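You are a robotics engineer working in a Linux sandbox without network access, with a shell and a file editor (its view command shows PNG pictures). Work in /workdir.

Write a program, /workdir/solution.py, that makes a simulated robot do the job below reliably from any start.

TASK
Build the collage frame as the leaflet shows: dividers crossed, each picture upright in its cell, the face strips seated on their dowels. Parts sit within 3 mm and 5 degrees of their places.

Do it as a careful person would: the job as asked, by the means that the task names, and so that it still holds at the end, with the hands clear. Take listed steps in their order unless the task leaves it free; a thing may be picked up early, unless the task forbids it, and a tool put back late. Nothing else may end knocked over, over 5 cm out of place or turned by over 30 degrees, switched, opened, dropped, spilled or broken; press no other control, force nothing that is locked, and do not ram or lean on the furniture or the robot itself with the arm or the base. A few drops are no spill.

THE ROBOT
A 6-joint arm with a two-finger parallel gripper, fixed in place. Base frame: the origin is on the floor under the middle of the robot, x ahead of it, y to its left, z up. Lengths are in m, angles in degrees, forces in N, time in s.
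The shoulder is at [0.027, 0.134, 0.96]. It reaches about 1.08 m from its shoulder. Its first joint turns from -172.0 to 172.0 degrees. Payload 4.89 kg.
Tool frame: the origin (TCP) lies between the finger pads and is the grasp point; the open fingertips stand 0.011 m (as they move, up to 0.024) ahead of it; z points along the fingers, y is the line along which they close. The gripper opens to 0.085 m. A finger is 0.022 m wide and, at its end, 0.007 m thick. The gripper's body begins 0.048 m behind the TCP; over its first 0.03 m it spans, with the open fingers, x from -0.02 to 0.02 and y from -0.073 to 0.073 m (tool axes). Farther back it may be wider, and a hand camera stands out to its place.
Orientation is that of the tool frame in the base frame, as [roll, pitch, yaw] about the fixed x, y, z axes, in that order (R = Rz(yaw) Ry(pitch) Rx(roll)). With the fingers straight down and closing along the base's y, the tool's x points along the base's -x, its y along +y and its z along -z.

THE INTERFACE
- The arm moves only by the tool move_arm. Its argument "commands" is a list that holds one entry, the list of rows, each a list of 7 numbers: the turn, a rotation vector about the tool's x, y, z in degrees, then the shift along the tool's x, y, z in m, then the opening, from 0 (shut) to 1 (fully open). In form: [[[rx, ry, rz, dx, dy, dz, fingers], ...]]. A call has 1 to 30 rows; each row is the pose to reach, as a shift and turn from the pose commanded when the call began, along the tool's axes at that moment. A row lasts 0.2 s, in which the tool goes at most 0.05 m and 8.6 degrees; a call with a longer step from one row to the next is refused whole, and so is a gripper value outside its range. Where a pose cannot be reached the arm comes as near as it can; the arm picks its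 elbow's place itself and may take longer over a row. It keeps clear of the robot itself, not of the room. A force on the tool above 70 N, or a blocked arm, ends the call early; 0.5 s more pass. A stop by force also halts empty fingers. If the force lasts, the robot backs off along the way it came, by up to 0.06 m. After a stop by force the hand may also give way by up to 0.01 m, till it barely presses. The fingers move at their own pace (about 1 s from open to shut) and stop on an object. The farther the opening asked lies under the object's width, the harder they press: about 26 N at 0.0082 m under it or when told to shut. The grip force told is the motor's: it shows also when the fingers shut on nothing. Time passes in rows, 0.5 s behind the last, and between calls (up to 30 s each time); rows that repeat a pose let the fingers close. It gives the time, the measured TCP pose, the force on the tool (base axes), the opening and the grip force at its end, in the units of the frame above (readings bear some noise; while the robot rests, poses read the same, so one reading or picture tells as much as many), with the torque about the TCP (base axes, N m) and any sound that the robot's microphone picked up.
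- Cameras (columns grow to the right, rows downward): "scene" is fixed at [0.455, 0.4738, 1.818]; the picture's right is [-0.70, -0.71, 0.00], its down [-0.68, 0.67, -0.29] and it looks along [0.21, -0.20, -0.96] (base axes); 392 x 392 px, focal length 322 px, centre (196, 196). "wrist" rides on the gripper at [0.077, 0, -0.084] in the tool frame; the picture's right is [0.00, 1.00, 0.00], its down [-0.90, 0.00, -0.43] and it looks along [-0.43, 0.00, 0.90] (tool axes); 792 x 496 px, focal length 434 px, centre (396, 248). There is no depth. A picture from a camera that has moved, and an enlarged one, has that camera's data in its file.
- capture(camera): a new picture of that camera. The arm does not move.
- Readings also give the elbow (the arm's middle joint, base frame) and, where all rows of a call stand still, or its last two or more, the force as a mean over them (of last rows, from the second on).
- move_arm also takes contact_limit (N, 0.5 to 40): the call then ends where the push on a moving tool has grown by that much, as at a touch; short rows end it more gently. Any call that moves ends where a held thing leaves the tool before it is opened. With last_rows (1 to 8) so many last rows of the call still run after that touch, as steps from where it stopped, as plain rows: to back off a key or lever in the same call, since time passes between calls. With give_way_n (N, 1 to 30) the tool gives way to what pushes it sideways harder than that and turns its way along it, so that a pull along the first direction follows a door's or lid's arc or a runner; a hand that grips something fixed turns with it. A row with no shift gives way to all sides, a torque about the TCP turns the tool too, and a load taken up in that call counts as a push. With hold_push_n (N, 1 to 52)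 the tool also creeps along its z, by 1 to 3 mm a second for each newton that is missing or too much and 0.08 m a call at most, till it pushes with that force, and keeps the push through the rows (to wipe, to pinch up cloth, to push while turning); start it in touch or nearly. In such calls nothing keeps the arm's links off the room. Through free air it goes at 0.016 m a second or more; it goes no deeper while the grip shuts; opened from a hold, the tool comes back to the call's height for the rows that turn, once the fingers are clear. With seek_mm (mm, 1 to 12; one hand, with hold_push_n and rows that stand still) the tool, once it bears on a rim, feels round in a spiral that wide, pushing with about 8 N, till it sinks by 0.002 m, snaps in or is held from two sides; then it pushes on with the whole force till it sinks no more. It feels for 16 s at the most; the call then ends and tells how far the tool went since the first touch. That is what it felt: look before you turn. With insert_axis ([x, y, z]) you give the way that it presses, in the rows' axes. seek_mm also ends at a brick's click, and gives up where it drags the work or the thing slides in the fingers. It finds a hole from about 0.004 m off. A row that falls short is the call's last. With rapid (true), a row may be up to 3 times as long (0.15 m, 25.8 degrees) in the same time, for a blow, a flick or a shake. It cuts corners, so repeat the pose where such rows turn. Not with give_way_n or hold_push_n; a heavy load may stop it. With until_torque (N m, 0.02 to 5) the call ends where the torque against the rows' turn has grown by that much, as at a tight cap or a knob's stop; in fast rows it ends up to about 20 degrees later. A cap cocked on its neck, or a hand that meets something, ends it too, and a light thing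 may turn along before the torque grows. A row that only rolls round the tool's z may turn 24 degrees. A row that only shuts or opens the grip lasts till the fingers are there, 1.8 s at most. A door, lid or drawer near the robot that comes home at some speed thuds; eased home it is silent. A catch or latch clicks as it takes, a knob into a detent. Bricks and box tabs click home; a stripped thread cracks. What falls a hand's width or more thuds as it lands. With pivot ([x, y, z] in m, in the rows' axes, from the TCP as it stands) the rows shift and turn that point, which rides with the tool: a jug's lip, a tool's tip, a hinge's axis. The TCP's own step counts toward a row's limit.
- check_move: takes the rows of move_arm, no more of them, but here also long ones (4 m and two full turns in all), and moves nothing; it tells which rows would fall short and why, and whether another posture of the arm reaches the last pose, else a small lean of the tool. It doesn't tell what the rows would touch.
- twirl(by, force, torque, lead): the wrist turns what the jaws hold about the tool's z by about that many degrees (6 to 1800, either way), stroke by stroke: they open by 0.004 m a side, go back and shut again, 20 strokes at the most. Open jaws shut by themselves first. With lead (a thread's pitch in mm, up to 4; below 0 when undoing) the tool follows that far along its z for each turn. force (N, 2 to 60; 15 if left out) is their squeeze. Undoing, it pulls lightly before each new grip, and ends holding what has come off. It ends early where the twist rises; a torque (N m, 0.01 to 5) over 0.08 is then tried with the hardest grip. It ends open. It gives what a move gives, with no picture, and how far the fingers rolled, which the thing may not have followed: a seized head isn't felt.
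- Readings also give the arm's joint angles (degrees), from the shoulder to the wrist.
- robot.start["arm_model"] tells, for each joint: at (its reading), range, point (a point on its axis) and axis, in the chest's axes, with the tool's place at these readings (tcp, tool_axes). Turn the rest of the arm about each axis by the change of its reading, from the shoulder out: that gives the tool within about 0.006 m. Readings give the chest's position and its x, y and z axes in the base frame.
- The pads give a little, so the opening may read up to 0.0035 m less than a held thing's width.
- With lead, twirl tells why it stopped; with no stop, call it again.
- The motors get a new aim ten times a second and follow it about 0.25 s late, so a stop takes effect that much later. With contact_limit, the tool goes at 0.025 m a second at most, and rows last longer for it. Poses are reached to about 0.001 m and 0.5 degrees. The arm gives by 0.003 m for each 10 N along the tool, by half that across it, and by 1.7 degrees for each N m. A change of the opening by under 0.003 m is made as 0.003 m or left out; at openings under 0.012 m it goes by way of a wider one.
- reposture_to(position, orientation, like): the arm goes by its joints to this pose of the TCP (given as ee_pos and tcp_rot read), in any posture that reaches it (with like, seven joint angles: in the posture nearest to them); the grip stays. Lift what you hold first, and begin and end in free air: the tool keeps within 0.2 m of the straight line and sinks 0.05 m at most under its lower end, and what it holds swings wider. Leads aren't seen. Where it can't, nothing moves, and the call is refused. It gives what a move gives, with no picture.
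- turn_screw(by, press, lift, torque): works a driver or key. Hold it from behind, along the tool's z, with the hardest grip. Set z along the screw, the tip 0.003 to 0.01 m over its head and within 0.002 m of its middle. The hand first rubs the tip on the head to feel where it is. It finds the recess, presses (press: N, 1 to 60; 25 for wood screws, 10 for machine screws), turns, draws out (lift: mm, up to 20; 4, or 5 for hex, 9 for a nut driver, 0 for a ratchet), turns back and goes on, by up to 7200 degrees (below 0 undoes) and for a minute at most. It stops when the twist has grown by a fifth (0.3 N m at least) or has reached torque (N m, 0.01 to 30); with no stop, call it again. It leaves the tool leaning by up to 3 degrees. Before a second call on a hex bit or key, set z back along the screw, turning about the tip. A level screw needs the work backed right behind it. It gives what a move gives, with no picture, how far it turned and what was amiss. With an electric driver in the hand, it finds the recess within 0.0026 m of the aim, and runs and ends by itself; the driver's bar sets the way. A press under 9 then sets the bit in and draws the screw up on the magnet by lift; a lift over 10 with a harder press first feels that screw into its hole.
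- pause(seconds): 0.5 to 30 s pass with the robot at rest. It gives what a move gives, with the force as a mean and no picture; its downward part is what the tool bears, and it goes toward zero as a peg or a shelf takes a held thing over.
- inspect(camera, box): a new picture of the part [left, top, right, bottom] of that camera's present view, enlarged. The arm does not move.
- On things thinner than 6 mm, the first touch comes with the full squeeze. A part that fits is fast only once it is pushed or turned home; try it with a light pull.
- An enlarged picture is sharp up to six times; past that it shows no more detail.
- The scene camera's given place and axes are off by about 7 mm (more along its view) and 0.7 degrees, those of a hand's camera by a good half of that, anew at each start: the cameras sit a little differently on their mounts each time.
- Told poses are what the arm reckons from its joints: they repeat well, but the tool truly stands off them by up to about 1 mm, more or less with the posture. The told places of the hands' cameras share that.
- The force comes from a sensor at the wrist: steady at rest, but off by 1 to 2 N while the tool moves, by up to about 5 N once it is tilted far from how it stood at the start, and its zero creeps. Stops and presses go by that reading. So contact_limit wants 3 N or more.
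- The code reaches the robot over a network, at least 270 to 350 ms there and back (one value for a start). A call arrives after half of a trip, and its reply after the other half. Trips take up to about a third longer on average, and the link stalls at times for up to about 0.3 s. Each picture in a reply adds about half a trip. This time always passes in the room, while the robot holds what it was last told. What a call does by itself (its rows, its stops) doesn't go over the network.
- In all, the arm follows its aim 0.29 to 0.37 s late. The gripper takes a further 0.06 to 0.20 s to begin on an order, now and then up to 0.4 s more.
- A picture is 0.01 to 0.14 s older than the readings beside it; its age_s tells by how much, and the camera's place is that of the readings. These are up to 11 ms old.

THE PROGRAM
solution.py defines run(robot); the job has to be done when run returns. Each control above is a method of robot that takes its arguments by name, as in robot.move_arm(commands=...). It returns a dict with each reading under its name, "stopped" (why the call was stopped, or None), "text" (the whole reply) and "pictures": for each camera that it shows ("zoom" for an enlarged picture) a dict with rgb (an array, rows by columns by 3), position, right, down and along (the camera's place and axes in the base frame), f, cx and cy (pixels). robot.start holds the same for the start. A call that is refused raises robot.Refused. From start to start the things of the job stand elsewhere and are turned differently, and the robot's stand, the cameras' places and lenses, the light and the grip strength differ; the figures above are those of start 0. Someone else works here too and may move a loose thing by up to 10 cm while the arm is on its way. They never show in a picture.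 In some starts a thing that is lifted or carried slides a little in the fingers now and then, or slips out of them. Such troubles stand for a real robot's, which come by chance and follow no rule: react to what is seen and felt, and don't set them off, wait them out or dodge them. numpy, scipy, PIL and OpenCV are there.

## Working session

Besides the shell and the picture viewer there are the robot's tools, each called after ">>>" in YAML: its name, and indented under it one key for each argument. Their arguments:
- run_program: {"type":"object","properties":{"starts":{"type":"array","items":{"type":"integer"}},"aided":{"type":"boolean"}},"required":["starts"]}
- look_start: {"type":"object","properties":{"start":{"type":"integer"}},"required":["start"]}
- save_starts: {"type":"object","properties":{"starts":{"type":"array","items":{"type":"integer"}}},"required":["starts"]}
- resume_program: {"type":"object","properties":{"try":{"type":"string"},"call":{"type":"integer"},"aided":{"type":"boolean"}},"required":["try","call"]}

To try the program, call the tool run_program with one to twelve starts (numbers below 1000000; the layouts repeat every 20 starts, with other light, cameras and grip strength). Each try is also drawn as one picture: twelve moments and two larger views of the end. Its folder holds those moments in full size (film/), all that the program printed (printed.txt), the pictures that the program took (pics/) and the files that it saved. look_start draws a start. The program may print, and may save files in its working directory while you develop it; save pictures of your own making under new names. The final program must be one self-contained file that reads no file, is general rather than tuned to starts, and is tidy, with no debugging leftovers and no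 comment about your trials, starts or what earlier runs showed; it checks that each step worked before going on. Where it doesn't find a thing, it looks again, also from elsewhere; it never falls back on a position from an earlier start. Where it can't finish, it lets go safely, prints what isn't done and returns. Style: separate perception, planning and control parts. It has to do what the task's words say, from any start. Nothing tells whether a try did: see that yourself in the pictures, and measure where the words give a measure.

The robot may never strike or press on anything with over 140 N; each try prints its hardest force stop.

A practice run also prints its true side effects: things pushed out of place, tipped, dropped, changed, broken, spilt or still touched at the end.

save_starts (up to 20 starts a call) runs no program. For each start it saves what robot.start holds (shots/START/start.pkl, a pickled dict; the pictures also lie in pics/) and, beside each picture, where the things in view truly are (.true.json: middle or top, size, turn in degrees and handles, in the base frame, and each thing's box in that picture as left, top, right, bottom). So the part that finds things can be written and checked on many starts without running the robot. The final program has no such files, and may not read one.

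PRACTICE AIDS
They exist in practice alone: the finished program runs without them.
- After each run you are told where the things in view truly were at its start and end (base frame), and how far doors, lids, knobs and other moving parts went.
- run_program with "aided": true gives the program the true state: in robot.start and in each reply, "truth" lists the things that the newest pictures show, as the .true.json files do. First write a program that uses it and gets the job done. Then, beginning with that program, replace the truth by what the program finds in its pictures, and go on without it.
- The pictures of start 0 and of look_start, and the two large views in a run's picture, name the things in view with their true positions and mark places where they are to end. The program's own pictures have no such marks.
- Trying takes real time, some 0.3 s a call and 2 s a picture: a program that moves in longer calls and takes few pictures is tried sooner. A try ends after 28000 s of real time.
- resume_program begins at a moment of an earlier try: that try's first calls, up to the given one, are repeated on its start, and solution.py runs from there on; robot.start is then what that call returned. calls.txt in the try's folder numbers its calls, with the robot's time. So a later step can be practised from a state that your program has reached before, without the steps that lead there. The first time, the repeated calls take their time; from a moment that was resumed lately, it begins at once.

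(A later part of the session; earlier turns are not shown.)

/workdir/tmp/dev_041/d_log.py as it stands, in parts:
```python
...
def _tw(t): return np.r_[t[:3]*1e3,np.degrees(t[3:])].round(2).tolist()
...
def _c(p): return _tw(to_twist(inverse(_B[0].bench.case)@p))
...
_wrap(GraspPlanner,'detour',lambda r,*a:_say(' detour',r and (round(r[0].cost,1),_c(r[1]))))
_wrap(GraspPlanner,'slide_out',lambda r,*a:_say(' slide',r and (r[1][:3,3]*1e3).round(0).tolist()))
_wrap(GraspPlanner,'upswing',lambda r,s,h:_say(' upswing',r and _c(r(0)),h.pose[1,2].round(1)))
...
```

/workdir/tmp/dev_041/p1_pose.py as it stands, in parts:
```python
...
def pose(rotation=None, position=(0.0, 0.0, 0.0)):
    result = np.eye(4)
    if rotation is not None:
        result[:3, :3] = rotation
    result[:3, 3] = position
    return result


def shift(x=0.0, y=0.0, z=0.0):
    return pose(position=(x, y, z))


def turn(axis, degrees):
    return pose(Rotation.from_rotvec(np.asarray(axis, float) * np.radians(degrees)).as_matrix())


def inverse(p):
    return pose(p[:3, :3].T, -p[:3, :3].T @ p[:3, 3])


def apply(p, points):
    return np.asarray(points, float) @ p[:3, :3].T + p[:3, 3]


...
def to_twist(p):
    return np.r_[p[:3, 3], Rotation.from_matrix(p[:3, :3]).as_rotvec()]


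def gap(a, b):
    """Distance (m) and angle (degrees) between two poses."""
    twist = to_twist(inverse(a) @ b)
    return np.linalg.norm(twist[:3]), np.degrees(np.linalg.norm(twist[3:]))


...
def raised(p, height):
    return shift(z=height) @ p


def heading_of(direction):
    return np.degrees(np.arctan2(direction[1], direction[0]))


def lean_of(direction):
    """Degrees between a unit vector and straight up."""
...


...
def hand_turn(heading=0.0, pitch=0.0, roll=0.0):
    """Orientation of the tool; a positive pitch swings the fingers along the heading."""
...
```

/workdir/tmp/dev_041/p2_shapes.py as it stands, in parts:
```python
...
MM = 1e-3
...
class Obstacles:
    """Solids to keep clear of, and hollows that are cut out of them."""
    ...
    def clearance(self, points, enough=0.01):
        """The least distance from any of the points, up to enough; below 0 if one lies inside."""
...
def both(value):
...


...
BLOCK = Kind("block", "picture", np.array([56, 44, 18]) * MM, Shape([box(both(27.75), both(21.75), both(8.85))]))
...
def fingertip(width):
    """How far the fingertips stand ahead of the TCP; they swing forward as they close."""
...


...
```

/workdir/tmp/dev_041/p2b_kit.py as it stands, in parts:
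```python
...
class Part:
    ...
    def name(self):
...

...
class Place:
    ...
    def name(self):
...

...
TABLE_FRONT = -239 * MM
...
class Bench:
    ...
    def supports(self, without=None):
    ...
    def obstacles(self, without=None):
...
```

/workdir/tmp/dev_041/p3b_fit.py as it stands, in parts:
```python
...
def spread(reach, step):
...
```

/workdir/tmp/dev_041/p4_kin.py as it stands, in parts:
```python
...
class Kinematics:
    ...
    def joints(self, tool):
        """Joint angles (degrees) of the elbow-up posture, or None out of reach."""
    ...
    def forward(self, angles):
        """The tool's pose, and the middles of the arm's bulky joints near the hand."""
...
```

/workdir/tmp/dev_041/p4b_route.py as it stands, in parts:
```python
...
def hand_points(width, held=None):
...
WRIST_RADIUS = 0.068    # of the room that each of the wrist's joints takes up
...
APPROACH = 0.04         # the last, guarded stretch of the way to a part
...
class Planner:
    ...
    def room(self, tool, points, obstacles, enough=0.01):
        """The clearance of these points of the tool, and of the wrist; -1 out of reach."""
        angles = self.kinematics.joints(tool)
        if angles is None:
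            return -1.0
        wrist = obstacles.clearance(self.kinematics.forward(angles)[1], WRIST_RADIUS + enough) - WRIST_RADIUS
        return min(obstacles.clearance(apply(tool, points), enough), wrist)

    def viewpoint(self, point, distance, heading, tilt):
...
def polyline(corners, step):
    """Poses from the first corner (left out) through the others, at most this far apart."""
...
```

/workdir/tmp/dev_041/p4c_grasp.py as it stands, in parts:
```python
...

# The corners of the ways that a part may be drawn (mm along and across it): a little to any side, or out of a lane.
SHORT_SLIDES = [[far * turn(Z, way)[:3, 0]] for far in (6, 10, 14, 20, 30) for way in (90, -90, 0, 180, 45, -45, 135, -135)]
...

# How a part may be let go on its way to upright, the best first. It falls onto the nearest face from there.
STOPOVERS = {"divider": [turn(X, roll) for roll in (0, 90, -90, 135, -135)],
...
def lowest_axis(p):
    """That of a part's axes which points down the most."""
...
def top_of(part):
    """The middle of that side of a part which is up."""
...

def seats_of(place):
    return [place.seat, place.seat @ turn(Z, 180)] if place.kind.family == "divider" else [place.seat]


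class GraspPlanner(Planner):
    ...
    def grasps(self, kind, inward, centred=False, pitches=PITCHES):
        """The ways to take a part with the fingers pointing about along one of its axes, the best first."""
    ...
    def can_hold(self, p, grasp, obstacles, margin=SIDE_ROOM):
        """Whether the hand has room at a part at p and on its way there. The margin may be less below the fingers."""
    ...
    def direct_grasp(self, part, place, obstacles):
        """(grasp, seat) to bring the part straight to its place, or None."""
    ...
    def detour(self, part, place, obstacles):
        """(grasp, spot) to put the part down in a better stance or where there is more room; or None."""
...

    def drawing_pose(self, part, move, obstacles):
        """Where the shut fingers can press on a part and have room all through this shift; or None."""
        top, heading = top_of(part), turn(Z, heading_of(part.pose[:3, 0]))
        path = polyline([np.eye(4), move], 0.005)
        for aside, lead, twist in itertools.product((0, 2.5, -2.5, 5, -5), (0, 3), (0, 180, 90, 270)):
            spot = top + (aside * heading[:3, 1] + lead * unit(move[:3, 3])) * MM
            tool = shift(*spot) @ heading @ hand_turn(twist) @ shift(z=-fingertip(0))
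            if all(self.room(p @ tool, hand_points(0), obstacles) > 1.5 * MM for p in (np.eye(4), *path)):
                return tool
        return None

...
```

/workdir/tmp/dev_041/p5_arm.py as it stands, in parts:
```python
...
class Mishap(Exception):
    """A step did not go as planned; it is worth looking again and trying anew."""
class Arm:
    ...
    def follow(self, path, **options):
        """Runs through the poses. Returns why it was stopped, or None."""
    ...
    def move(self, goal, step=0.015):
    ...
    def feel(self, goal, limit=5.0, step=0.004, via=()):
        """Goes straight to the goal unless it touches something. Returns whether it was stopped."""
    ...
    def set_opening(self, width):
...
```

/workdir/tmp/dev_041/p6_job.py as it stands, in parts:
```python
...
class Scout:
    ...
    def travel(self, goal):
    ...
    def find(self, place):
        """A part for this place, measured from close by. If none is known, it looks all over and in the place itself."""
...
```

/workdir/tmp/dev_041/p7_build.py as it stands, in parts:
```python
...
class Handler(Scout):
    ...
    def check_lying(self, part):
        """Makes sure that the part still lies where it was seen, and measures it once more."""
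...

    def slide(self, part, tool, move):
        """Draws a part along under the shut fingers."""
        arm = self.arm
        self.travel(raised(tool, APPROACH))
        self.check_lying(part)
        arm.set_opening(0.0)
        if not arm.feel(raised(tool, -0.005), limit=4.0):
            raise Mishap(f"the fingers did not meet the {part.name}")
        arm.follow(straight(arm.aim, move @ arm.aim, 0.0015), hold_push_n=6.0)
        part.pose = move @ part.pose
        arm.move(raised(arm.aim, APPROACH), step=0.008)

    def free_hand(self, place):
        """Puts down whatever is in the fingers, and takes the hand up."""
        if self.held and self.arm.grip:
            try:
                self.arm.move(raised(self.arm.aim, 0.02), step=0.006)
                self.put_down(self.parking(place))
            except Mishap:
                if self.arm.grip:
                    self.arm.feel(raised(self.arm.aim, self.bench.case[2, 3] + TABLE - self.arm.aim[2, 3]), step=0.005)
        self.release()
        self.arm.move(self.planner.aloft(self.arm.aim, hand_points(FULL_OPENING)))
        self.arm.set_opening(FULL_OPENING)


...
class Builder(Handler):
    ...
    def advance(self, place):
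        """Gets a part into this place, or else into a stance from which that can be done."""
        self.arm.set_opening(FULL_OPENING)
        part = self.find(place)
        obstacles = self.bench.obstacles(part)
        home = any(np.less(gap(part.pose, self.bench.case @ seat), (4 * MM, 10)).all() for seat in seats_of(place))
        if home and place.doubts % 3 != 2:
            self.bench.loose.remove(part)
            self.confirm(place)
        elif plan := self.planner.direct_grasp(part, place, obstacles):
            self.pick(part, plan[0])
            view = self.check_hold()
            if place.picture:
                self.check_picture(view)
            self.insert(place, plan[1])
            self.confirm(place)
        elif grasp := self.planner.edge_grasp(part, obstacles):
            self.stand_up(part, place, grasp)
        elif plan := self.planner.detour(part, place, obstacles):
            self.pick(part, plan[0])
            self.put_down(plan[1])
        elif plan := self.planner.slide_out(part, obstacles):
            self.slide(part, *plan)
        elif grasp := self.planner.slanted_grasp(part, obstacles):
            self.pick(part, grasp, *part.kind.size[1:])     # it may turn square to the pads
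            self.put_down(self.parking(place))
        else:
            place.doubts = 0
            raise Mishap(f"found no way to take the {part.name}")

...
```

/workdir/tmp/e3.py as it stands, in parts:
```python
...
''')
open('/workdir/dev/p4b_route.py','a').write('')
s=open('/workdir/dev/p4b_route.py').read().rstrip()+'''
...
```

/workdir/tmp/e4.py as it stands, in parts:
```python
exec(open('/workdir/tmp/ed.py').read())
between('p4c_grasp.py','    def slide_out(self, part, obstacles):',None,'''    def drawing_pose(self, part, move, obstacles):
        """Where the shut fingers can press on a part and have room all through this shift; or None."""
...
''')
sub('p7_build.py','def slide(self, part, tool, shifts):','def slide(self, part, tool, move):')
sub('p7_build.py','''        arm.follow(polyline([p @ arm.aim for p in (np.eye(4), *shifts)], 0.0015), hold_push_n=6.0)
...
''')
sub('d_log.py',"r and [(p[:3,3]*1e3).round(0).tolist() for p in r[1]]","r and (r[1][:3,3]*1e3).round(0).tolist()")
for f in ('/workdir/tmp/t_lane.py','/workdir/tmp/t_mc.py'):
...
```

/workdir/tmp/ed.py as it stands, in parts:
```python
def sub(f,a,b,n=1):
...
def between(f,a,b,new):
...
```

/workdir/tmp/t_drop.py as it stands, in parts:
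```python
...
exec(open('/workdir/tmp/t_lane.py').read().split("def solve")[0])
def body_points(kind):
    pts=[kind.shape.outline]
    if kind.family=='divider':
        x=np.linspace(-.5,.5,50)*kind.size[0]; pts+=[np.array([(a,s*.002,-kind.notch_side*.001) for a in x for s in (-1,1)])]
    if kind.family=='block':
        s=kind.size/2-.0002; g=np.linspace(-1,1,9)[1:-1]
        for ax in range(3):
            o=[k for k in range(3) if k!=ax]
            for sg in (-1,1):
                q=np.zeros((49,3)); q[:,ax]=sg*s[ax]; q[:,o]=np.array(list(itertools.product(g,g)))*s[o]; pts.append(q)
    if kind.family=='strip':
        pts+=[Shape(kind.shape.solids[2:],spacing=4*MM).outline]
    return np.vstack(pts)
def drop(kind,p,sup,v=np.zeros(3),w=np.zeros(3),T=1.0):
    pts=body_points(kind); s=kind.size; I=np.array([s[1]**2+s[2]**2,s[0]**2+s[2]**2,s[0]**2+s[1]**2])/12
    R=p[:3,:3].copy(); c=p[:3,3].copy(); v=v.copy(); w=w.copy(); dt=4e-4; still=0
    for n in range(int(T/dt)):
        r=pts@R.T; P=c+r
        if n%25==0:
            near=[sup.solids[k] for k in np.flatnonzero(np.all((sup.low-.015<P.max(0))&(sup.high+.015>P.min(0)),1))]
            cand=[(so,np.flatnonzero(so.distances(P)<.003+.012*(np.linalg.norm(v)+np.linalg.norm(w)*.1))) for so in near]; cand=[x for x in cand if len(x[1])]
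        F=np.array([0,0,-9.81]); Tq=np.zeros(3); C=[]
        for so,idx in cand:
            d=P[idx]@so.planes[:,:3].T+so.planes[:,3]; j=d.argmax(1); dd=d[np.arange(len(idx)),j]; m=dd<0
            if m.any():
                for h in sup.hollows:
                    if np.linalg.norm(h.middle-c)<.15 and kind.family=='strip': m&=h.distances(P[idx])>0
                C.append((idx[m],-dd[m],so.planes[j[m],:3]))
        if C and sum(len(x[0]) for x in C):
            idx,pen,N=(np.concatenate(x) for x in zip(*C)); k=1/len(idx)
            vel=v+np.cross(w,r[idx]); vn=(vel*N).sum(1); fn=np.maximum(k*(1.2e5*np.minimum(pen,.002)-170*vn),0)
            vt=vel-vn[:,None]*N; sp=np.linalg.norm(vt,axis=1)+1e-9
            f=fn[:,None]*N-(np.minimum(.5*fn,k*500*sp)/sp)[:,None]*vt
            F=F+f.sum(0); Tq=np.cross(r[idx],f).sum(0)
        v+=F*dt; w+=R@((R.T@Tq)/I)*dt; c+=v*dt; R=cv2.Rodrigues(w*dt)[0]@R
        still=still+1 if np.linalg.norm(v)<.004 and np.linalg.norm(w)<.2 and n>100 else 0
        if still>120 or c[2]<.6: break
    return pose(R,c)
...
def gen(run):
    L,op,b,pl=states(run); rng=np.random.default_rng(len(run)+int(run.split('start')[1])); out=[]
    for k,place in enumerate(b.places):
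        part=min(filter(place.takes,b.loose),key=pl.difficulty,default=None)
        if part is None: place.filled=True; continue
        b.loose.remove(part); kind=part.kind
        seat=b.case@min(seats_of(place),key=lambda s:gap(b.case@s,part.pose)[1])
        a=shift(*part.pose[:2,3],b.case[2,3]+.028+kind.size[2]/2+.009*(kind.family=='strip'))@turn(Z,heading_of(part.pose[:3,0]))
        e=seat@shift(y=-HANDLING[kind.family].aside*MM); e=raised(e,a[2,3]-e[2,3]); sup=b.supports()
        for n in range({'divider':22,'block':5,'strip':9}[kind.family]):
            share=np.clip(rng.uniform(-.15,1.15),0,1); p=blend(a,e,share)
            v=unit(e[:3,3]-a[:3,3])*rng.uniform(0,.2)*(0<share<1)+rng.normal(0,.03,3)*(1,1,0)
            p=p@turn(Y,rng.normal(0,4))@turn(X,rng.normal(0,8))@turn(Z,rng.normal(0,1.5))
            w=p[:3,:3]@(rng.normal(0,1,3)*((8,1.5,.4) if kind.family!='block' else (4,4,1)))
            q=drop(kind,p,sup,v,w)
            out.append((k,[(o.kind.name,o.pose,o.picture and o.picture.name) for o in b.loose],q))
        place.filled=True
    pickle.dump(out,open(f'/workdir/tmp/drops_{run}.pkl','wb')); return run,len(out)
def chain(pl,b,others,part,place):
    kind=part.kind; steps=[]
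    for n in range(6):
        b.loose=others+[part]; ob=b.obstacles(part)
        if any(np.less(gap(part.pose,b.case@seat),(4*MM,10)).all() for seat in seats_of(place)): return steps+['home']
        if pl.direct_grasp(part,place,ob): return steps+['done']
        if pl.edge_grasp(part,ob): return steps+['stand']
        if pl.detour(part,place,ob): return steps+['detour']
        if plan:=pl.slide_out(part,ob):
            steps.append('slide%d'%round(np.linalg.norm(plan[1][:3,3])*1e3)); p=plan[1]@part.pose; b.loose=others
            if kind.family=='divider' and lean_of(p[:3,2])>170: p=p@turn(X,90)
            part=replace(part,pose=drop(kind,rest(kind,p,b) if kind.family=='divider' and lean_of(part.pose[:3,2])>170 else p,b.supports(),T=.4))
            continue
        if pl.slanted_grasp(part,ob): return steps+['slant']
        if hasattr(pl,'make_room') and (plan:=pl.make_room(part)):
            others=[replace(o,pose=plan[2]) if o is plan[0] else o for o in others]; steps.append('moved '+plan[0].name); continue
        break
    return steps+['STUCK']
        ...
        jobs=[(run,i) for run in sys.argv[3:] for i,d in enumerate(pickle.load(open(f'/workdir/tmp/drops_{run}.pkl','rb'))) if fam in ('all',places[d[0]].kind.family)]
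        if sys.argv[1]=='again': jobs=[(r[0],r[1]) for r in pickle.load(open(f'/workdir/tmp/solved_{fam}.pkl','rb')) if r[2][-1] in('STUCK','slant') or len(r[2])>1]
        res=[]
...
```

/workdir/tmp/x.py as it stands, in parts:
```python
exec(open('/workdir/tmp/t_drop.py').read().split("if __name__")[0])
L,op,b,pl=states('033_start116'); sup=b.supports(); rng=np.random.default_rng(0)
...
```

```bash
cd /workdir && export OMP_NUM_THREADS=1 && R="033_start116 037_start244 030_start60 031_start71 030_start73 033_start108 031_start61 033_start112" && echo "$R" > tmp/R.txt && time python3 tmp/t_drop.py solve divider $R > tmp/solve_div.txt 2>&1; cat tmp/solve_div.txt
```

```text
033_start116 14 STUCK long divider at [-110, -1, -18] rpy [-90, 0, 90] 11s
033_start116 32 floor long divider at [-255, 45, -168] rpy [-151, -20, 93] 0s
037_start244 4 STUCK long divider at [-153, -1, -18] rpy [90, 0, 93] 12s
031_start71 29 STUCK long divider at [42, 151, -18] rpy [90, 0, 14] 8s
030_start73 63 STUCK short divider at [-208, 287, -22] rpy [60, -1, 86] 10s
033_start108 22 STUCK long divider at [-105, 0, -13] rpy [0, 0, 90] 13s
033_start108 38 slide3+slide3+slide3+slide3+slide3+slide3+STUCK long divider at [-119, -3, -18] rpy [-90, 0, 87] 12s
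033_start112 1 STUCK long divider at [-149, 2, -18] rpy [90, 0, 90] 10s
033_start112 4 STUCK long divider at [-150, 0, -18] rpy [-90, 0, 90] 10s
033_start112 12 STUCK long divider at [-126, 0, -18] rpy [-90, 0, 94] 11s
033_start112 17 slide3+slide3+slide3+slide3+slide3+slide3+STUCK long divider at [-116, 1, -18] rpy [90, 0, 93] 14s
033_start112 22 STUCK long divider at [-106, 0, -13] rpy [0, 0, 91] 13s
033_start112 39 STUCK long divider at [-109, 2, -14] rpy [-111, -1, 90] 12s
033_start112 69 STUCK short divider at [19, 354, -7] rpy [-90, 0, -13] 8s
033_start112 72 STUCK short divider at [18, 437, -23] rpy [50, 0, -2] 7s
Counter({'detour': 289, 'stand': 232, 'done': 58, 'slide+detour': 44, 'slant': 23, 'STUCK': 12, 'slide+slide+detour': 10, 'slide+stand': 3, 'slide+slide+slide+detour': 2, 'slide+slide+slide+slide+slide+slide+STUCK': 2, 'slide+slant': 2, 'floor': 1, 'slide+slide+done': 1, 'slide+slide+slant': 1, 'slide+done': 1, 'slide+slide+slide+slide+done': 1})
real	4m22.750s
user	8m40.975s
sys	0m0.441s
```

```bash
cd /workdir && export OMP_NUM_THREADS=1 && R=$(cat tmp/R.txt) && (time python3 tmp/t_drop.py solve block $R) > tmp/solve_block.txt 2>&1; cat tmp/solve_block.txt
```

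```text
033_start112 119 floor purple picture at [-287, -147, -168] rpy [32, -7, -81] 0s
Counter({'done': 339, 'detour': 10, 'home': 4, 'slant': 1, 'floor': 1})

real	0m31.232s
user	1m1.017s
sys	0m0.256s
```

```bash
cd /workdir && export OMP_NUM_THREADS=1 && R=$(cat tmp/R.txt) && (time python3 tmp/t_drop.py solve strip $R) > tmp/solve_strip.txt 2>&1; cat tmp/solve_strip.txt
```

```text
033_start116 137 STUCK long face strip at [184, 11, -16] rpy [-51, 0, 91] 8s
033_start116 140 STUCK long face strip at [179, 3, -21] rpy [-178, 0, 107] 11s
033_start116 141 slide10+STUCK long face strip at [119, -1, -2] rpy [-3, 0, 91] 12s
033_start116 147 slide6+slide6+slide6+slide6+slide6+slide6+STUCK long face strip at [-125, 198, -5] rpy [-141, 2, -29] 10s
033_start116 148 slide6+slide6+slide6+slide6+slide6+slide40+STUCK long face strip at [-84, 195, -7] rpy [-158, -2, -45] 12s
030_start60 135 STUCK long face strip at [181, -12, -21] rpy [-178, 0, 83] 10s
030_start60 140 STUCK long face strip at [202, -6, -21] rpy [-178, 0, 82] 9s
030_start60 148 slide6+slide6+slide6+slide6+slide6+slide6+STUCK long face strip at [-84, 182, -7] rpy [-145, 2, -32] 11s
030_start60 149 STUCK long face strip at [-115, 3, -7] rpy [-45, 0, -89] 19s
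031_start71 139 STUCK long face strip at [211, 16, -16] rpy [-51, 0, 100] 6s
030_start73 122 slide40+slide6+slide6+slide6+slide6+slide6+STUCK long face strip at [-36, 150, -9] rpy [-143, 0, -8] 16s
030_start73 126 slide3+slide40+slide40+slide40+slide40+slide40+STUCK long face strip at [-116, -10, -6] rpy [-118, 0, -89] 14s
033_start108 146 slide6+STUCK long face strip at [-117, -5, -1] rpy [12, 0, -89] 23s
031_start61 136 STUCK long face strip at [149, 5, -21] rpy [-178, 0, 88] 14s
031_start61 143 STUCK long face strip at [-115, 7, -7] rpy [-40, 0, -90] 19s
031_start61 164 STUCK short face strip at [-2, 138, -7] rpy [-51, 0, 179] 15s
033_start112 139 STUCK long face strip at [171, 26, -21] rpy [-178, 0, 102] 12s
033_start112 141 STUCK long face strip at [165, -7, -21] rpy [-178, 0, 91] 13s
Counter({'done': 138, 'detour': 84, 'slant': 25, 'STUCK': 11, 'slide+detour': 6, 'slide+slide+slide+slide+slide+slide+STUCK': 5, 'slide+slide+detour': 3, 'slide+STUCK': 2, 'slide+slide+slant': 2, 'slide+slant': 2, 'slide+slide+slide+slide+detour': 1})

real	4m51.811s
user	9m38.776s
sys	0m0.210s
```

```bash
cd /workdir; python3 - <<'E'
import glob,re
for f in sorted(glob.glob('/workdir/runs/0[23]*/events.txt')):
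    L=open(f).read().split('\n')
    for i,l in enumerate(L):
        if 'slipped out' in l:
            pk=next((x for x in L[i::-1] if 'PICK' in x),''); name=re.search(r'PICK (.*?) cost',pk); name=name and name.group(1)
            if not name or 'picture' in name: continue
            tp=int(re.search(r' (\d+)s\]',pk).group(1)); ts=int(re.search(r' (\d+)s\]',l).group(1))
            ag=next((x for x in L[i:] if 'again' in x and name in x and 'None' not in x and True),'')
            j=next((k for k in range(i,len(L)) if 'PICK '+name in L[k] or 'slide [' in L[k]),None)
            ag=next((x for x in L[j:i:-1] if 'again' in x and name in x),'') if j else ''
            m=re.search(r"\[(-?[\d.]+, -?[\d.]+, -?[\d.]+, -?[\d.]+, -?[\d.]+, -?[\d.]+)\]",ag[ag.find('('):])
            print(f.split('/')[-2],name,'+%ds'%(ts-tp),m and [round(float(x)) for x in m.group(1).split(',')])
E
grep -h "slipped" runs/03[456]*/printed.txt runs/041*/printed.txt | sed 's/:.*//; s/.* picture/picture/' | sort | uniq -c
```

```text
020_start7 long divider +16s [-140, 0, -13, 0, 0, 90]
021_start11 long face strip +16s [0, 200, 0, 0, 0, 0]
021_start16 long divider +16s [-69, -240, -13, -2, 0, 1]
021_start3 short divider +17s [-150, 280, -14, 0, 0, 90]
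021_start3 short divider +17s [-181, 386, -14, 0, 0, 85]
021_start3 short face strip +19s [0, 256, 0, -1, 0, 0]
026_start30 short divider +15s [-113, 149, -13, 0, -1, 173]
026_start30 long face strip +17s [-45, 437, -7, 1, -53, -159]
026_start30 short face strip +14s [1, 255, 0, 1, 0, 0]
026_start30 long face strip +22s [-11, 252, 1, -178, 12, 0]
026_start30 long face strip +25s [5, 145, -10, 178, -1, 0]
026_start30 long face strip +23s [6, 244, 1, 0, 2, -166]
026_start39 short face strip +20s [2, 242, 1, 1, 0, 15]
028_start36 long divider +19s [-70, -239, -13, -2, 0, 0]
029_start41 short divider +16s [-185, 280, -13, 0, 0, 90]
029_start44 long face strip +19s [-19, 152, -3, 40, 0, -1]
030_start57 short face strip +21s [-1, 248, 0, 1, 0, -12]
031_start62 short face strip +19s [0, 325, 0, 0, 0, -2]
031_start72 long face strip +15s [0, 391, 0, 1, 0, 0]
031_start78 short divider +17s [-150, 280, -13, 0, 0, 90]
032_start96 long divider +16s [-68, -241, -14, -1, 0, 0]
033_start108 long divider +17s [-140, 0, -13, 0, -1, 90]
033_start108 short divider +22s [-196, 227, -13, 0, 0, 76]
033_start116 long divider +16s [-140, 0, -12, 0, 0, 90]
037_start244 long face strip +16s [-17, 438, -4, 4, -5, -29]
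      5 long divider
      2 long face strip
     13 picture
      1 short divider
      2 short face strip
```

```bash
cd /workdir && mkdir -p tmp/drops_old && mv tmp/drops_0*.pkl tmp/solved_*.pkl tmp/drops_old/ && python3 - <<'E'
s=open('/workdir/tmp/t_drop.py').read()
s=s.replace("dt=4e-4","dt=3e-4").replace("-170*vn","-430*vn").replace("np.minimum(.5*fn,k*500*sp)","np.minimum(.6*fn,k*600*sp)")
s=s.replace("share=np.clip(rng.uniform(-.15,1.15),0,1)","share=np.clip(rng.uniform(0,1.05)**2,0,1)")
s=s.replace("e=raised(e,a[2,3]-e[2,3]); sup=b.supports()","e=raised(e,a[2,3]-e[2,3]); sup=b.supports(); sup=Obstacles(sup.solids+[b.leaflet],sup.hollows)")
s=s.replace("{'divider':22,'block':5,'strip':9}[kind.family]","{'divider':24,'block':0,'strip':16}[kind.family]")
s=s.replace("rng.uniform(0,.2)*(0<share<1)+rng.normal(0,.03,3)","rng.uniform(0,.18)*(0<share<1)+rng.normal(0,.02,3)")
s=s.replace("((8,1.5,.4) if","((5,1.,.3) if").replace("still>120","still>200")
open('/workdir/tmp/t_drop.py','w').write(s)
E
export OMP_NUM_THREADS=1; (time python3 tmp/t_drop.py gen $(cat tmp/R.txt)) > tmp/gen.txt 2>&1; cat tmp/gen.txt
```

```text
('033_start116', 160)
('037_start244', 144)
('030_start60', 160)
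('031_start71', 160)
('030_start73', 136)
('033_start108', 160)
('031_start61', 160)
('033_start112', 160)

real	4m21.911s
user	8m8.639s
sys	0m0.205s
```

```bash
cd /workdir && cat dev/p1_pose.py | sed -n 1,76p; cat dev/p3d_track.py; sed -n 110,200p dev/p3c_find.py
```

```text
# ======================================================================================
# Poses (4 x 4 matrices)
# ======================================================================================

X, Y, Z = np.eye(3)


def unit(v):
    return v / np.maximum(np.linalg.norm(v, axis=-1, keepdims=True), 1e-12)


def pose(rotation=None, position=(0.0, 0.0, 0.0)):
    result = np.eye(4)
    if rotation is not None:
        result[:3, :3] = rotation
    result[:3, 3] = position
    return result


def shift(x=0.0, y=0.0, z=0.0):
    return pose(position=(x, y, z))


def turn(axis, degrees):
    return pose(Rotation.from_rotvec(np.asarray(axis, float) * np.radians(degrees)).as_matrix())


def inverse(p):
    return pose(p[:3, :3].T, -p[:3, :3].T @ p[:3, 3])


def apply(p, points):
    return np.asarray(points, float) @ p[:3, :3].T + p[:3, 3]


def from_twist(twist):
    """The pose for [shift, rotation vector in radians]."""
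    return pose(Rotation.from_rotvec(twist[3:]).as_matrix(), twist[:3])


def to_twist(p):
    return np.r_[p[:3, 3], Rotation.from_matrix(p[:3, :3]).as_rotvec()]


def gap(a, b):
    """Distance (m) and angle (degrees) between two poses."""
    twist = to_twist(inverse(a) @ b)
    return np.linalg.norm(twist[:3]), np.degrees(np.linalg.norm(twist[3:]))


def blend(a, b, share):
    return a @ from_twist(to_twist(inverse(a) @ b) * share)


def raised(p, height):
    return shift(z=height) @ p


def heading_of(direction):
    return np.degrees(np.arctan2(direction[1], direction[0]))


def lean_of(direction):
    """Degrees between a unit vector and straight up."""
    return np.degrees(np.arccos(np.clip(direction[2], -1.0, 1.0)))


# Fingers down and closing along y; the hand camera is then on the -x side and looks along +x.
DOWN = np.diag([-1.0, 1.0, -1.0, 1.0])


def hand_turn(heading=0.0, pitch=0.0, roll=0.0):
    """Orientation of the tool; a positive pitch swings the fingers along the heading."""
    return turn(Z, heading) @ turn(Y, -pitch) @ turn(X, roll) @ DOWN


# ======================================================================================
# Perception: checking on known things
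# ======================================================================================

NEARBY = (twists(x=spread(6, 1), y=spread(6, 1), yaw=spread(3, 1)), twists(x=spread(2, 1), z=spread(4, 1), pitch=spread(3, 1)))


def style_of(kind):
    return "colour" if kind is BLOCK else "dark"


def lies_flat(kind, p):
    """Whether it is a divider that lies on one of its faces."""
    return kind.family == "divider" and abs(p[2, 1]) > 0.8


def find_again(views, part, bench, least=GOOD_FIT):
    """The part as close views show it at about its known place, however it lies now; None if it is not there."""
    others, supports = bench.solids(part), bench.supports(part)
    seed = shift(*part.pose[:3, 3]) @ turn(Z, heading_of(part.pose[:3, 0]))
    if part.kind is BLOCK:
        fit = fit_shape(views, BLOCK.shape, "colour", search_shape(views, BLOCK.shape, "colour", part.pose, NEARBY, others),
                        leeway(3, 3, 3, 5, 5, 5), others=others)
        merit, p = (fit.quality, fit.pose) if fit.quality > GOOD_FIT + 0.1 else fit_block(views, seed, others, supports)
        reading = read_block(views, p) if merit > least - 0.08 else None
        return reading and replace(reading[0], merit=merit)
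    merit, p = judge_bar(views, part.kind, search_shape(views, part.kind.shape, "dark", part.pose, NEARBY, others), others)
    merit *= settled(Part(part.kind, p), supports)
    if merit < SURE_FIT:
        merit, p = max((merit, p), fit_bar(views, part.kind, seed, others, supports), key=lambda r: r[0])
    if lies_flat(part.kind, p) and abs(p[2, 2]) < 0.26:     # a slight roll of its narrow face hardly shows
        p = p @ turn(X, np.degrees(np.arctan(p[2, 2] / p[2, 1])))
    return replace(part, pose=p, merit=merit) if merit > least else None


def track_part(view, part, others):
    """Fits a part that is expected to lie where it was, to one more view."""
    return fit_shape([view], part.kind.shape, style_of(part.kind), part.pose, leeway(1, 1, 0.4, 0.5, 0.5, 0.7), others=others)


def track_held(view, held):
    """Fits the part in the fingers. The pads keep it in line, but it may slide and swivel between them."""
    shape, style, about = held.kind.shape, style_of(held.kind), inverse(held.pose)
    guess, reaches = view.tool @ held.pose, (2, 1, 0.5, 0.3)
    if held.kind.family == "divider":   # seen edge-on, it shows neither its depth nor its swivel
        slack, grid, pitches = leeway(3, 0.5, 0.02, 0.1, 0.02, 0.02), twists(x=spread(14, 0.5), y=spread(1, 0.5)), (0,)
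    else:
        slack, grid = leeway(3, 0.5, 1.5, 0.5, 2, 0.05), twists(x=spread(12, 1), z=spread(8, 2), pitch=spread(8, 2))
        pitches = (0, -14, 14, -28, 28)

    def plausibility(fit):
        return fit.quality - gap(guess, fit.pose)[1] / 150

    best = fit_shape([view], shape, style, guess, slack, reaches, about=about)
    if best.quality < SURE_FIT:
        starts = [search_shape([view], shape, style, guess @ about @ turn(Y, pitch) @ held.pose, [grid], about=about)
                  for pitch in pitches]
        rival = max((fit_shape([view], shape, style, p, slack, reaches, about=about) for p in starts), key=plausibility)
        best = rival if plausibility(rival) > plausibility(best) + 0.04 else best
    if style == "dark":     # the two edges of an end face lie close together and are easily confused
        p = search_shape([view], shape, style, best.pose, [twists(x=spread(3, 0.2))], about=about, play=0.2 * MM)
        best = fit_shape([view], shape, style, p, slack, (0.6, 0.4, 0.3), about=about)
    return best


def track_seated(views, part, others):
    """Fits a part that has been let go in its place, where it may have stuck on the way down."""
    shape, style, slack = part.kind.shape, style_of(part.kind), leeway(1, 1, 2, 2, 2, 1)
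    grid = twists(z=np.arange(0, 10.1, 1), pitch=spread(6, 0.75), roll=spread(12, 3) if part.kind is BLOCK else (0,))
    home, raised_up = (fit_shape(views, shape, style, p, slack, (1.5, 1.0, 0.6), others)
                       for p in (part.pose, search_shape(views, shape, style, part.pose, [grid], others)))
    return raised_up if raised_up.quality > home.quality + 0.05 else home


def track_case(views, bench, in_front=()):
    """The pose of the case, which lies loose between its corner stops on a loose mat; None if the views do not tell."""
    def fitted(p):
        others = [solid for part in [*replace(bench, case=p).parts(), *in_front] for solid in part.solids]
        return fit_shape(views, CASE, "light", p, leeway(1.5, 1.5, 1, 0.15, 0.15, 0.7), (2.5, 1.2, 0.6, 0.4), others)

    fit = fitted(bench.case)
    if fit.quality > 0.5 and fit.matched > 40:
        return fit.pose
    # It may have been pushed along: each round dark spot near one of its holes is tried as that hole.
    middle = bench.case[:3, 3]
    spots = [spot for view in views[:2] for spot in view.onto_level(view.dark_spots(3.2 * MM * view.scale(middle)), middle[2])]
    fits = [fitted(shift(*spot) @ turn(Z, yaw) @ shift(*-hole) @ bench.case) for spot in spots
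            for hole in apply(bench.case, HOLES) if np.linalg.norm(spot - hole) < 0.05 for yaw in (0, -2, 2)]
    fit = max(fits, key=lambda f: f.quality * f.matched, default=fit)
    return fit.pose if fit.quality > 0.65 and fit.matched > 30 else None


    z = supports.tops(apply(p, np.outer(x, X)))
    rises = (z[20:] - z[:20, None]) / (x[20:] - x[:20, None])
    middles = z[:20, None] - rises * x[:20, None]
    height, rise = middles.max() + kind.size[2] / 2, rises.flat[middles.argmax()]
    return raised(p, height - p[2, 3]) @ turn(Y, -np.degrees(np.arctan(rise)))


ACROSS = twists(y=spread(12, 1.5), z=spread(12, 2), yaw=spread(3, 0.75))
ALONG = twists(x=spread(24, 1.5))
CLOSER = twists(y=spread(2, 1), z=spread(2, 1), roll=spread(12, 6), pitch=spread(4, 1), yaw=spread(0.5, 0.5))
STANCES = {"divider": [turn(X, roll) for roll in (0, 78, 102)],
           "strip": [turn(Z, way) @ turn(X, roll) for way in (0, 180) for roll in (0, 35, -25, -47, 90, 180, -147)]}


def judge_bar(views, kind, guess, others, reaches=(2.5, 1.2, 0.6)):
    """Fits a divider or strip. Returns (merit, pose)."""
    fit = fit_shape(views, kind.shape, "dark", guess, leeway(5, 4, 4, 8, 3, 3), reaches, others)
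    if kind.family == "divider":
        ways, support = [fit.pose, fit.pose @ turn(X, 180)], notch_support
    else:
        ways, support = [fit.pose], bead_support
    evidence = [sum(support(view, kind, p, others) for view in views) / max(len(fit.hits), 100) for p in ways]
    marks = [np.clip(share, -0.3, 0.3) + 0.003 * p[2, 2] for share, p in zip(evidence, ways)]
    return fit.quality * min(fit.matched / 60, 1.0) + 0.6 * max(marks), ways[np.argmax(marks)]


def fit_bar(views, kind, seed, others, supports):
    """The best pose of a divider or strip near the seed, however it lies. Returns (merit, pose)."""
    views, rough, found = facing(views, kind, seed, 6), [], []
    leaning = propped(kind, seed, supports)
    for start, stance in itertools.product([seed, leaning] if 4 < gap(seed, leaning)[1] < 25 else [seed], STANCES[kind.family]):
        p = search_shape(views[:4], kind.shape, "dark", start @ stance, (ACROSS, ALONG, CLOSER), others, inverse(stance))
        rough.append(judge_bar(views[:4], kind, p, others, (2.5,)))
    for merit, p in sorted(rough, key=lambda r: -r[0])[:3]:
        if merit > 0.25:
            p = search_shape(views, kind.shape, "dark", p, (ALONG, CLOSER), others)
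            merit, p = judge_bar(views, kind, p, others)
        found.append((merit * settled(Part(kind, p), supports), p))
    return max(found, key=lambda r: r[0])


def overlap(a, b):
    """Whether two parts are taken to fill the same space."""
    line = np.outer(np.linspace(-0.45, 0.45, 19), a.kind.size * X)
    local = np.abs(apply(inverse(b.pose) @ a.pose, line))
    return np.mean(np.all(local < b.kind.size / 2 + [0, 2.5 * MM, 2.5 * MM], 1)) > 0.3


def discredit(part, bench):
    """How much merit a find loses for having been refuted before."""
    return 0.12 * sum(other.kind is part.kind and overlap(part, other) for other in bench.refuted)


def find_bars(views, bench, least):
    """Adds those of the missing dividers and strips that the views show to the bench's loose parts."""
    searches = {"strip": ((-3, -14), 0.016, 0.028, 0.025), "divider": ((-13, -25, 2), 0.004, 0.016, 0.0)}
    for family, (levels, width, flank, mitre) in searches.items():
        for _ in range(2):
            wanted = [place.kind for place in bench.missing() if place.kind.family == family]
            others, supports, taken, fits = bench.solids(), bench.supports(), bench.parts(), []
            count = len(wanted) + 2 + min(len(bench.refuted), 3)
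            for level in levels if wanted else ():
                image = top_view(views, "darkness", bench, level * MM, [part for part in taken if part.kind is not BLOCK])
                for kind in dict.fromkeys(wanted):
                    for _, pixel, heading in bar_seeds(image, kind.size[0] - mitre, width, flank, count):
                        seed = Part(kind, bench_pose(bench, pixel, level * MM, heading))
                        if not any(fit.kind is kind and fit.merit > SURE_FIT and overlap(seed, fit) for fit in fits):
                            merit, p = fit_bar(views, kind, seed.pose, others, supports)
                            fits.append(Part(kind, p, merit=merit - discredit(Part(kind, p), bench)))
            for part in sorted(fits, key=lambda fit: -fit.merit):
                if part.merit > least and not any(overlap(part, other) for other in taken):
                    taken.append(part)
                    if part.kind in wanted:
                        wanted.remove(part.kind)
                        bench.loose.append(part)


def skyline_contrast(views, p, skyline):
    """How much paler the face of a block at p is above this skyline than below it, in the best view."""
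    x = np.linspace(-24, 24, 25)
    y = np.interp(x, *np.transpose(skyline))
    gap_y = 3.2 * np.hypot(1, np.gradient(y, x))
    points = apply(p, np.array([np.column_stack([x, y + s * gap_y, np.full_like(x, 9)]) for s in both(1)]) * MM)
    best = 0.0
    for view in views:
        seen = view.shows(points).all(0)
        if seen.sum() > 14 and unit(view.eye - p[:3, 3]) @ p[:3, 2] > 0.3:
            below, above = sample(view.colour, view.project(points)).min(-1)[:, seen]
            best = max(best, np.mean(np.clip((above - below) / (above + 20), -0.2, 0.35)))
    return best
```

```bash
cd /workdir && grep -n "def spread" -A4 dev/p*.py && cat > tmp/e8.py <<'E'
exec(open('/workdir/tmp/ed.py').read())
between('p4c_grasp.py','# The corners of the ways that a part may be drawn','# How a part may be let go','''# The corners of the ways that a part may be drawn (mm along and across it): straight to any side, or out of a lane.
SLIDES = [[far * turn(Z, way)[:3, 0]] for far in (6, 10, 14, 20, 30) for way in range(0, 360, 45)]
SLIDES += [[aside * Y, aside * Y + way * far * X] for aside in spread(16, 2) for far in (40, 60, 80, 100) for way in both(1)]
GRAZE = 3 * MM      # how far a drawn part may seem to run into things; they guide it

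''')
sub('p4c_grasp.py','''def seats_of(place):''','''def slides_of(part, case):
    """The ways to draw a part, each as its poses at the corners. It may be turned square to the case on the first leg."""
    heading = heading_of(part.pose[:3, 0])
    skew = (heading_of(case[:3, 0]) - heading + 45) % 90 - 45
    for twist, corners in itertools.product((0, skew) if 1 < abs(skew) < 20 else (0,), SLIDES):
        rotation, moves = (turn(Z, twist) @ part.pose)[:3, :3], apply(turn(Z, heading + twist), corners) * MM
        yield [part.pose] + [pose(rotation, part.pose[:3, 3] + move) for move in moves if twist or move.any()]


def seats_of(place):''')
between('p4c_grasp.py','    def drawing_pose(self',None,'''    def drawing_hold(self, part, corners, obstacles):
        """Where on a part the shut fingers can press, and have room all along this way; or None."""
        top = inverse(part.pose) @ shift(*top_of(part)) @ turn(Z, heading_of(part.pose[:3, 0]))
        half_width = abs(top[:3, 1] @ part.kind.size * np.sign(top[:3, 1])).max() if False else np.abs(top[:3, 1]) @ part.kind.size / 2 / MM
        path, alongs = [part.pose] + polyline(corners, 0.005), (0,) if part.kind is BLOCK else (0, 25, -25, 50, -50)
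        for aside, along, twist in itertools.product(sorted(spread(12.5, 2.5), key=abs), alongs, (0, 180, 90, 270)):
            hold = top @ shift(along * MM, aside * MM) @ hand_turn(twist) @ shift(z=-fingertip(0))
            if (abs(aside) < half_width + (8 if twist % 180 else 4)
                    and all(self.room(p @ hold, hand_points(0), obstacles) > 1.5 * MM for p in path)):
                return hold
        return None

    def open_slides(self, part, obstacles):
        """The ways on which nothing stops a part and it stays on the table, the short and roomy ones first."""
        outline, found = part.kind.shape.outline, []
        core = outline - np.clip(outline, -GRAZE, GRAZE) * (lowest_axis(part.pose) == 0)
        for corners in slides_of(part, self.bench.case):
            path = [raised(p, 2 * MM) for p in polyline(corners, 0.005)]
            if ((inverse(self.bench.case) @ corners[-1])[0, 3] > TABLE_FRONT + 0.012
                    and all(obstacles.clearance(apply(p, core), MM) >= 0 for p in path)):
                rubbing = [MM - obstacles.clearance(apply(p, outline), MM) for p in path]
                found.append((len(path) + 2 * len(corners) + (sum(rubbing) + 3 * rubbing[-1]) / MM, corners))
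        return [corners for _, corners in sorted(found, key=lambda f: f[0])]

    def slide_out(self, part, place, obstacles):
        """(hold, corners) to draw a hemmed-in part to where it can be taken, or along the first leg of that way; or None."""
        options = list(self.grasps(part.kind, lowest_axis(part.pose), pitches=(0,)))
        ways, steady = self.open_slides(part, obstacles), abs(lowest_axis(part.pose) @ part.kind.size) == part.kind.size.min()
        for least_play in (3 * MM, 0.0):
            roomy = [grasp for grasp in options if grasp.opening - grasp.width > 2 * least_play]
            free = (way for way in ways if any(self.can_hold(way[-1], grasp, obstacles, 0.6 * MM) for grasp in roomy))
            for corners in itertools.islice(free, 12):
                there = replace(part, pose=corners[-1])
                if self.direct_grasp(there, place, obstacles) or self.detour(there, place, obstacles):
                    for legs in (corners, corners[:2]) if steady else (corners[:2],):
                        hold = self.drawing_hold(part, legs, obstacles)
                        if hold is not None:
                            return hold, legs
        return None
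''')
sub('p4c_grasp.py',"abs(top[:3, 1] @ part.kind.size * np.sign(top[:3, 1])).max() if False else ","")
sub('p4b_route.py','''        """The clearance of these points of the tool, and of the wrist; -1 out of reach."""
        angles = self.kinematics.joints(tool)
        if angles is None:
            return -1.0
        wrist = obstacles.clearance(self.kinematics.forward(angles)[1], WRIST_RADIUS + enough) - WRIST_RADIUS
        return min(obstacles.clearance(apply(tool, points), enough), wrist)
''','''        """The clearance of these points of the tool, and of the wrist; -1 in a collision or out of reach."""
        hand = obstacles.clearance(apply(tool, points), enough)
        angles = self.kinematics.joints(tool) if hand >= 0 else None
        if angles is None:
            return -1.0
        return min(hand, obstacles.clearance(self.kinematics.forward(angles)[1], WRIST_RADIUS + enough) - WRIST_RADIUS)
''')
between('p7_build.py','    def slide(self','    def free_hand','''    def slide(self, part, hold, corners):
        """Draws a part through these poses under the shut fingers."""
        arm, tool = self.arm, part.pose @ hold
        self.travel(raised(tool, APPROACH))
        self.check_lying(part)
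        arm.set_opening(0.0)
        if not arm.feel(raised(tool, -0.005), limit=4.0):
            raise Mishap(f"the fingers did not meet the {part.name}")
        arm.follow(polyline([p @ inverse(corners[0]) @ arm.aim for p in corners], 0.0015), hold_push_n=6.0)
        part.pose = corners[-1]
        arm.move(raised(arm.aim, APPROACH), step=0.008)

''')
sub('p7_build.py','self.planner.slide_out(part, obstacles)','self.planner.slide_out(part, place, obstacles)')
sub('d_log.py',"r and (r[1][:3,3]*1e3).round(0).tolist()","r and ([_c(p) for p in r[1]],_tw(to_twist(r[0]))[:3])")
s=open('/workdir/tmp/t_drop.py').read()
s=s.replace("pl.slide_out(part,ob)","pl.slide_out(part,place,ob)").replace("steps.append('slide%d'%round(np.linalg.norm(plan[1][:3,3])*1e3)); p=plan[1]@part.pose","steps.append('slide%d'%round(gap(plan[1][0],plan[1][-1])[0]*1e3)); p=plan[1][-1]")
s=s.replace("if kind.family=='divider' and lean_of(p[:3,2])>170: p=p@turn(X,90)","way=(plan[1][-1]-plan[1][0])[:3,3]@p[:3,1]; top=kind.family=='divider' and abs(p[2,2])>.95 and abs(way)>.005\n            if top: p=p@turn(X,90)")
s=s.replace("if kind.family=='divider' and lean_of(part.pose[:3,2])>170 else p","if top else p")
s=s.replace("open(f'/workdir/tmp/drops_{run}.pkl'","open(f'{DIR}/drops_{run}.pkl'").replace("open(f'/workdir/tmp/solved_{fam}.pkl'","open(f'{DIR}/solved_{fam}.pkl'").replace("def body_points","DIR=os.environ.get('DIR','/workdir/tmp')\ndef body_points")
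open('/workdir/tmp/t_drop.py','w').write(s)
E
python3 tmp/e8.py && export OMP_NUM_THREADS=1 && (time python3 tmp/t_drop.py solve divider $(cat tmp/R.txt)) > tmp/solve_div.txt 2>&1; cat tmp/solve_div.txt
```

```text
dev/p3b_fit.py:113:def spread(reach, step):
dev/p3b_fit.py-114-    return step * np.arange(-int(reach / step), int(reach / step) + 1)
dev/p3b_fit.py-115-
dev/p3b_fit.py-116-
dev/p3b_fit.py-117-def search_shape(views, shape, style, guess, grids, others=(), about=np.eye(4), play=0.8 * MM):
Still running in the background as job /tmp/bash_jobs.1000/0ccffb9ac021 (pid 14011).
```

```bash
cd /workdir; cat tmp/solve_div.txt; ps aux | grep t_drop | head
```

```text
033_start116 1 STUCK long divider at [-104, -2, -13] rpy [0, 0, 90] 57s
033_start116 5 STUCK long divider at [-120, -1, -15] rpy [-67, 0, 97] 31s
033_start116 7 STUCK long divider at [-104, 0, -13] rpy [0, 0, 90] 57s
033_start116 14 slant long divider at [-129, 1, -14] rpy [113, -1, 92] 42s
033_start116 18 slant long divider at [-124, -2, -15] rpy [114, 0, 94] 40s
033_start116 20 slant long divider at [-132, -5, -15] rpy [114, 0, 87] 28s
033_start116 47 slant long divider at [-158, 19, -14] rpy [68, 1, 86] 28s
037_start244 4 STUCK long divider at [-151, -1, -15] rpy [66, 0, 89] 29s
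037_start244 6 STUCK long divider at [-122, 2, -15] rpy [113, 0, 95] 47s
037_start244 14 STUCK long divider at [-154, 0, -15] rpy [66, 0, 90] 30s
037_start244 17 STUCK long divider at [-129, 1, -17] rpy [97, 0, 90] 27s
037_start244 59 slant short divider at [-174, 267, -14] rpy [-57, 1, 89] 47s
037_start244 63 STUCK short divider at [-164, 260, -15] rpy [67, 0, 93] 33s
037_start244 65 slant short divider at [-175, 253, -15] rpy [-67, 0, 98] 31s
037_start244 80 slant short divider at [-138, 274, -14] rpy [113, -1, 93] 56s
037_start244 86 slant short divider at [-130, 265, -15] rpy [110, 0, 94] 54s
037_start244 94 slant short divider at [-140, 252, -15] rpy [-67, 0, 96] 39s
037_start244 95 slant short divider at [-139, 264, -14] rpy [-67, -1, 90] 26s
030_start60 1 slide20+slant long divider at [-106, 0, -13] rpy [0, 0, 91] 30s
030_start60 7 slide20+slant long divider at [-105, 3, -13] rpy [0, 0, 89] 29s
030_start60 40 slide6+slant long divider at [-112, 42, -9] rpy [0, -2, 85] 31s
030_start60 82 STUCK short divider at [-9, 135, -15] rpy [-69, 0, -178] 68s
031_start71 1 slant long divider at [-112, 79, -15] rpy [62, 0, 92] 37s
031_start71 21 slant long divider at [-127, 75, -15] rpy [113, 0, 86] 34s
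031_start71 35 STUCK long divider at [39, 129, -15] rpy [65, 0, 1] 28s
030_start73 28 slant long divider at [-120, 4, -13] rpy [-68, -2, 86] 34s
030_start73 31 slide6+slant long divider at [-120, 3, -6] rpy [-77, -6, 82] 25s
030_start73 64 STUCK short divider at [-203, 284, -22] rpy [49, 0, 91] 16s
030_start73 69 STUCK short divider at [-206, 281, -23] rpy [50, 0, 89] 16s
033_start108 5 slide6+STUCK long divider at [-146, 0, -10] rpy [36, -2, 88] 39s
033_start108 11 STUCK long divider at [-157, -1, -15] rpy [66, 0, 85] 38s
033_start108 66 slant short divider at [-137, 229, -15] rpy [-67, 0, 99] 40s
033_start108 73 STUCK short divider at [-208, 214, -22] rpy [60, 1, 94] 27s
031_start61 6 slant long divider at [-160, 2, -14] rpy [-68, 1, 94] 40s
031_start61 19 slant long divider at [-132, 1, -15] rpy [114, 0, 93] 25s
031_start61 21 slant long divider at [-171, 3, -15] rpy [113, 0, 86] 33s
031_start61 50 slant short divider at [-142, 245, -15] rpy [-67, 0, 99] 34s
031_start61 54 slant short divider at [-137, 226, -15] rpy [113, 0, 102] 34s
031_start61 62 slant short divider at [-139, 248, -16] rpy [-68, 0, 94] 52s
031_start61 68 slant short divider at [-144, 265, -14] rpy [-67, -1, 97] 41s
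agent    14351  0.0  0.0   4320  2640 ?        S    23:03   0:00 grep t_drop
```

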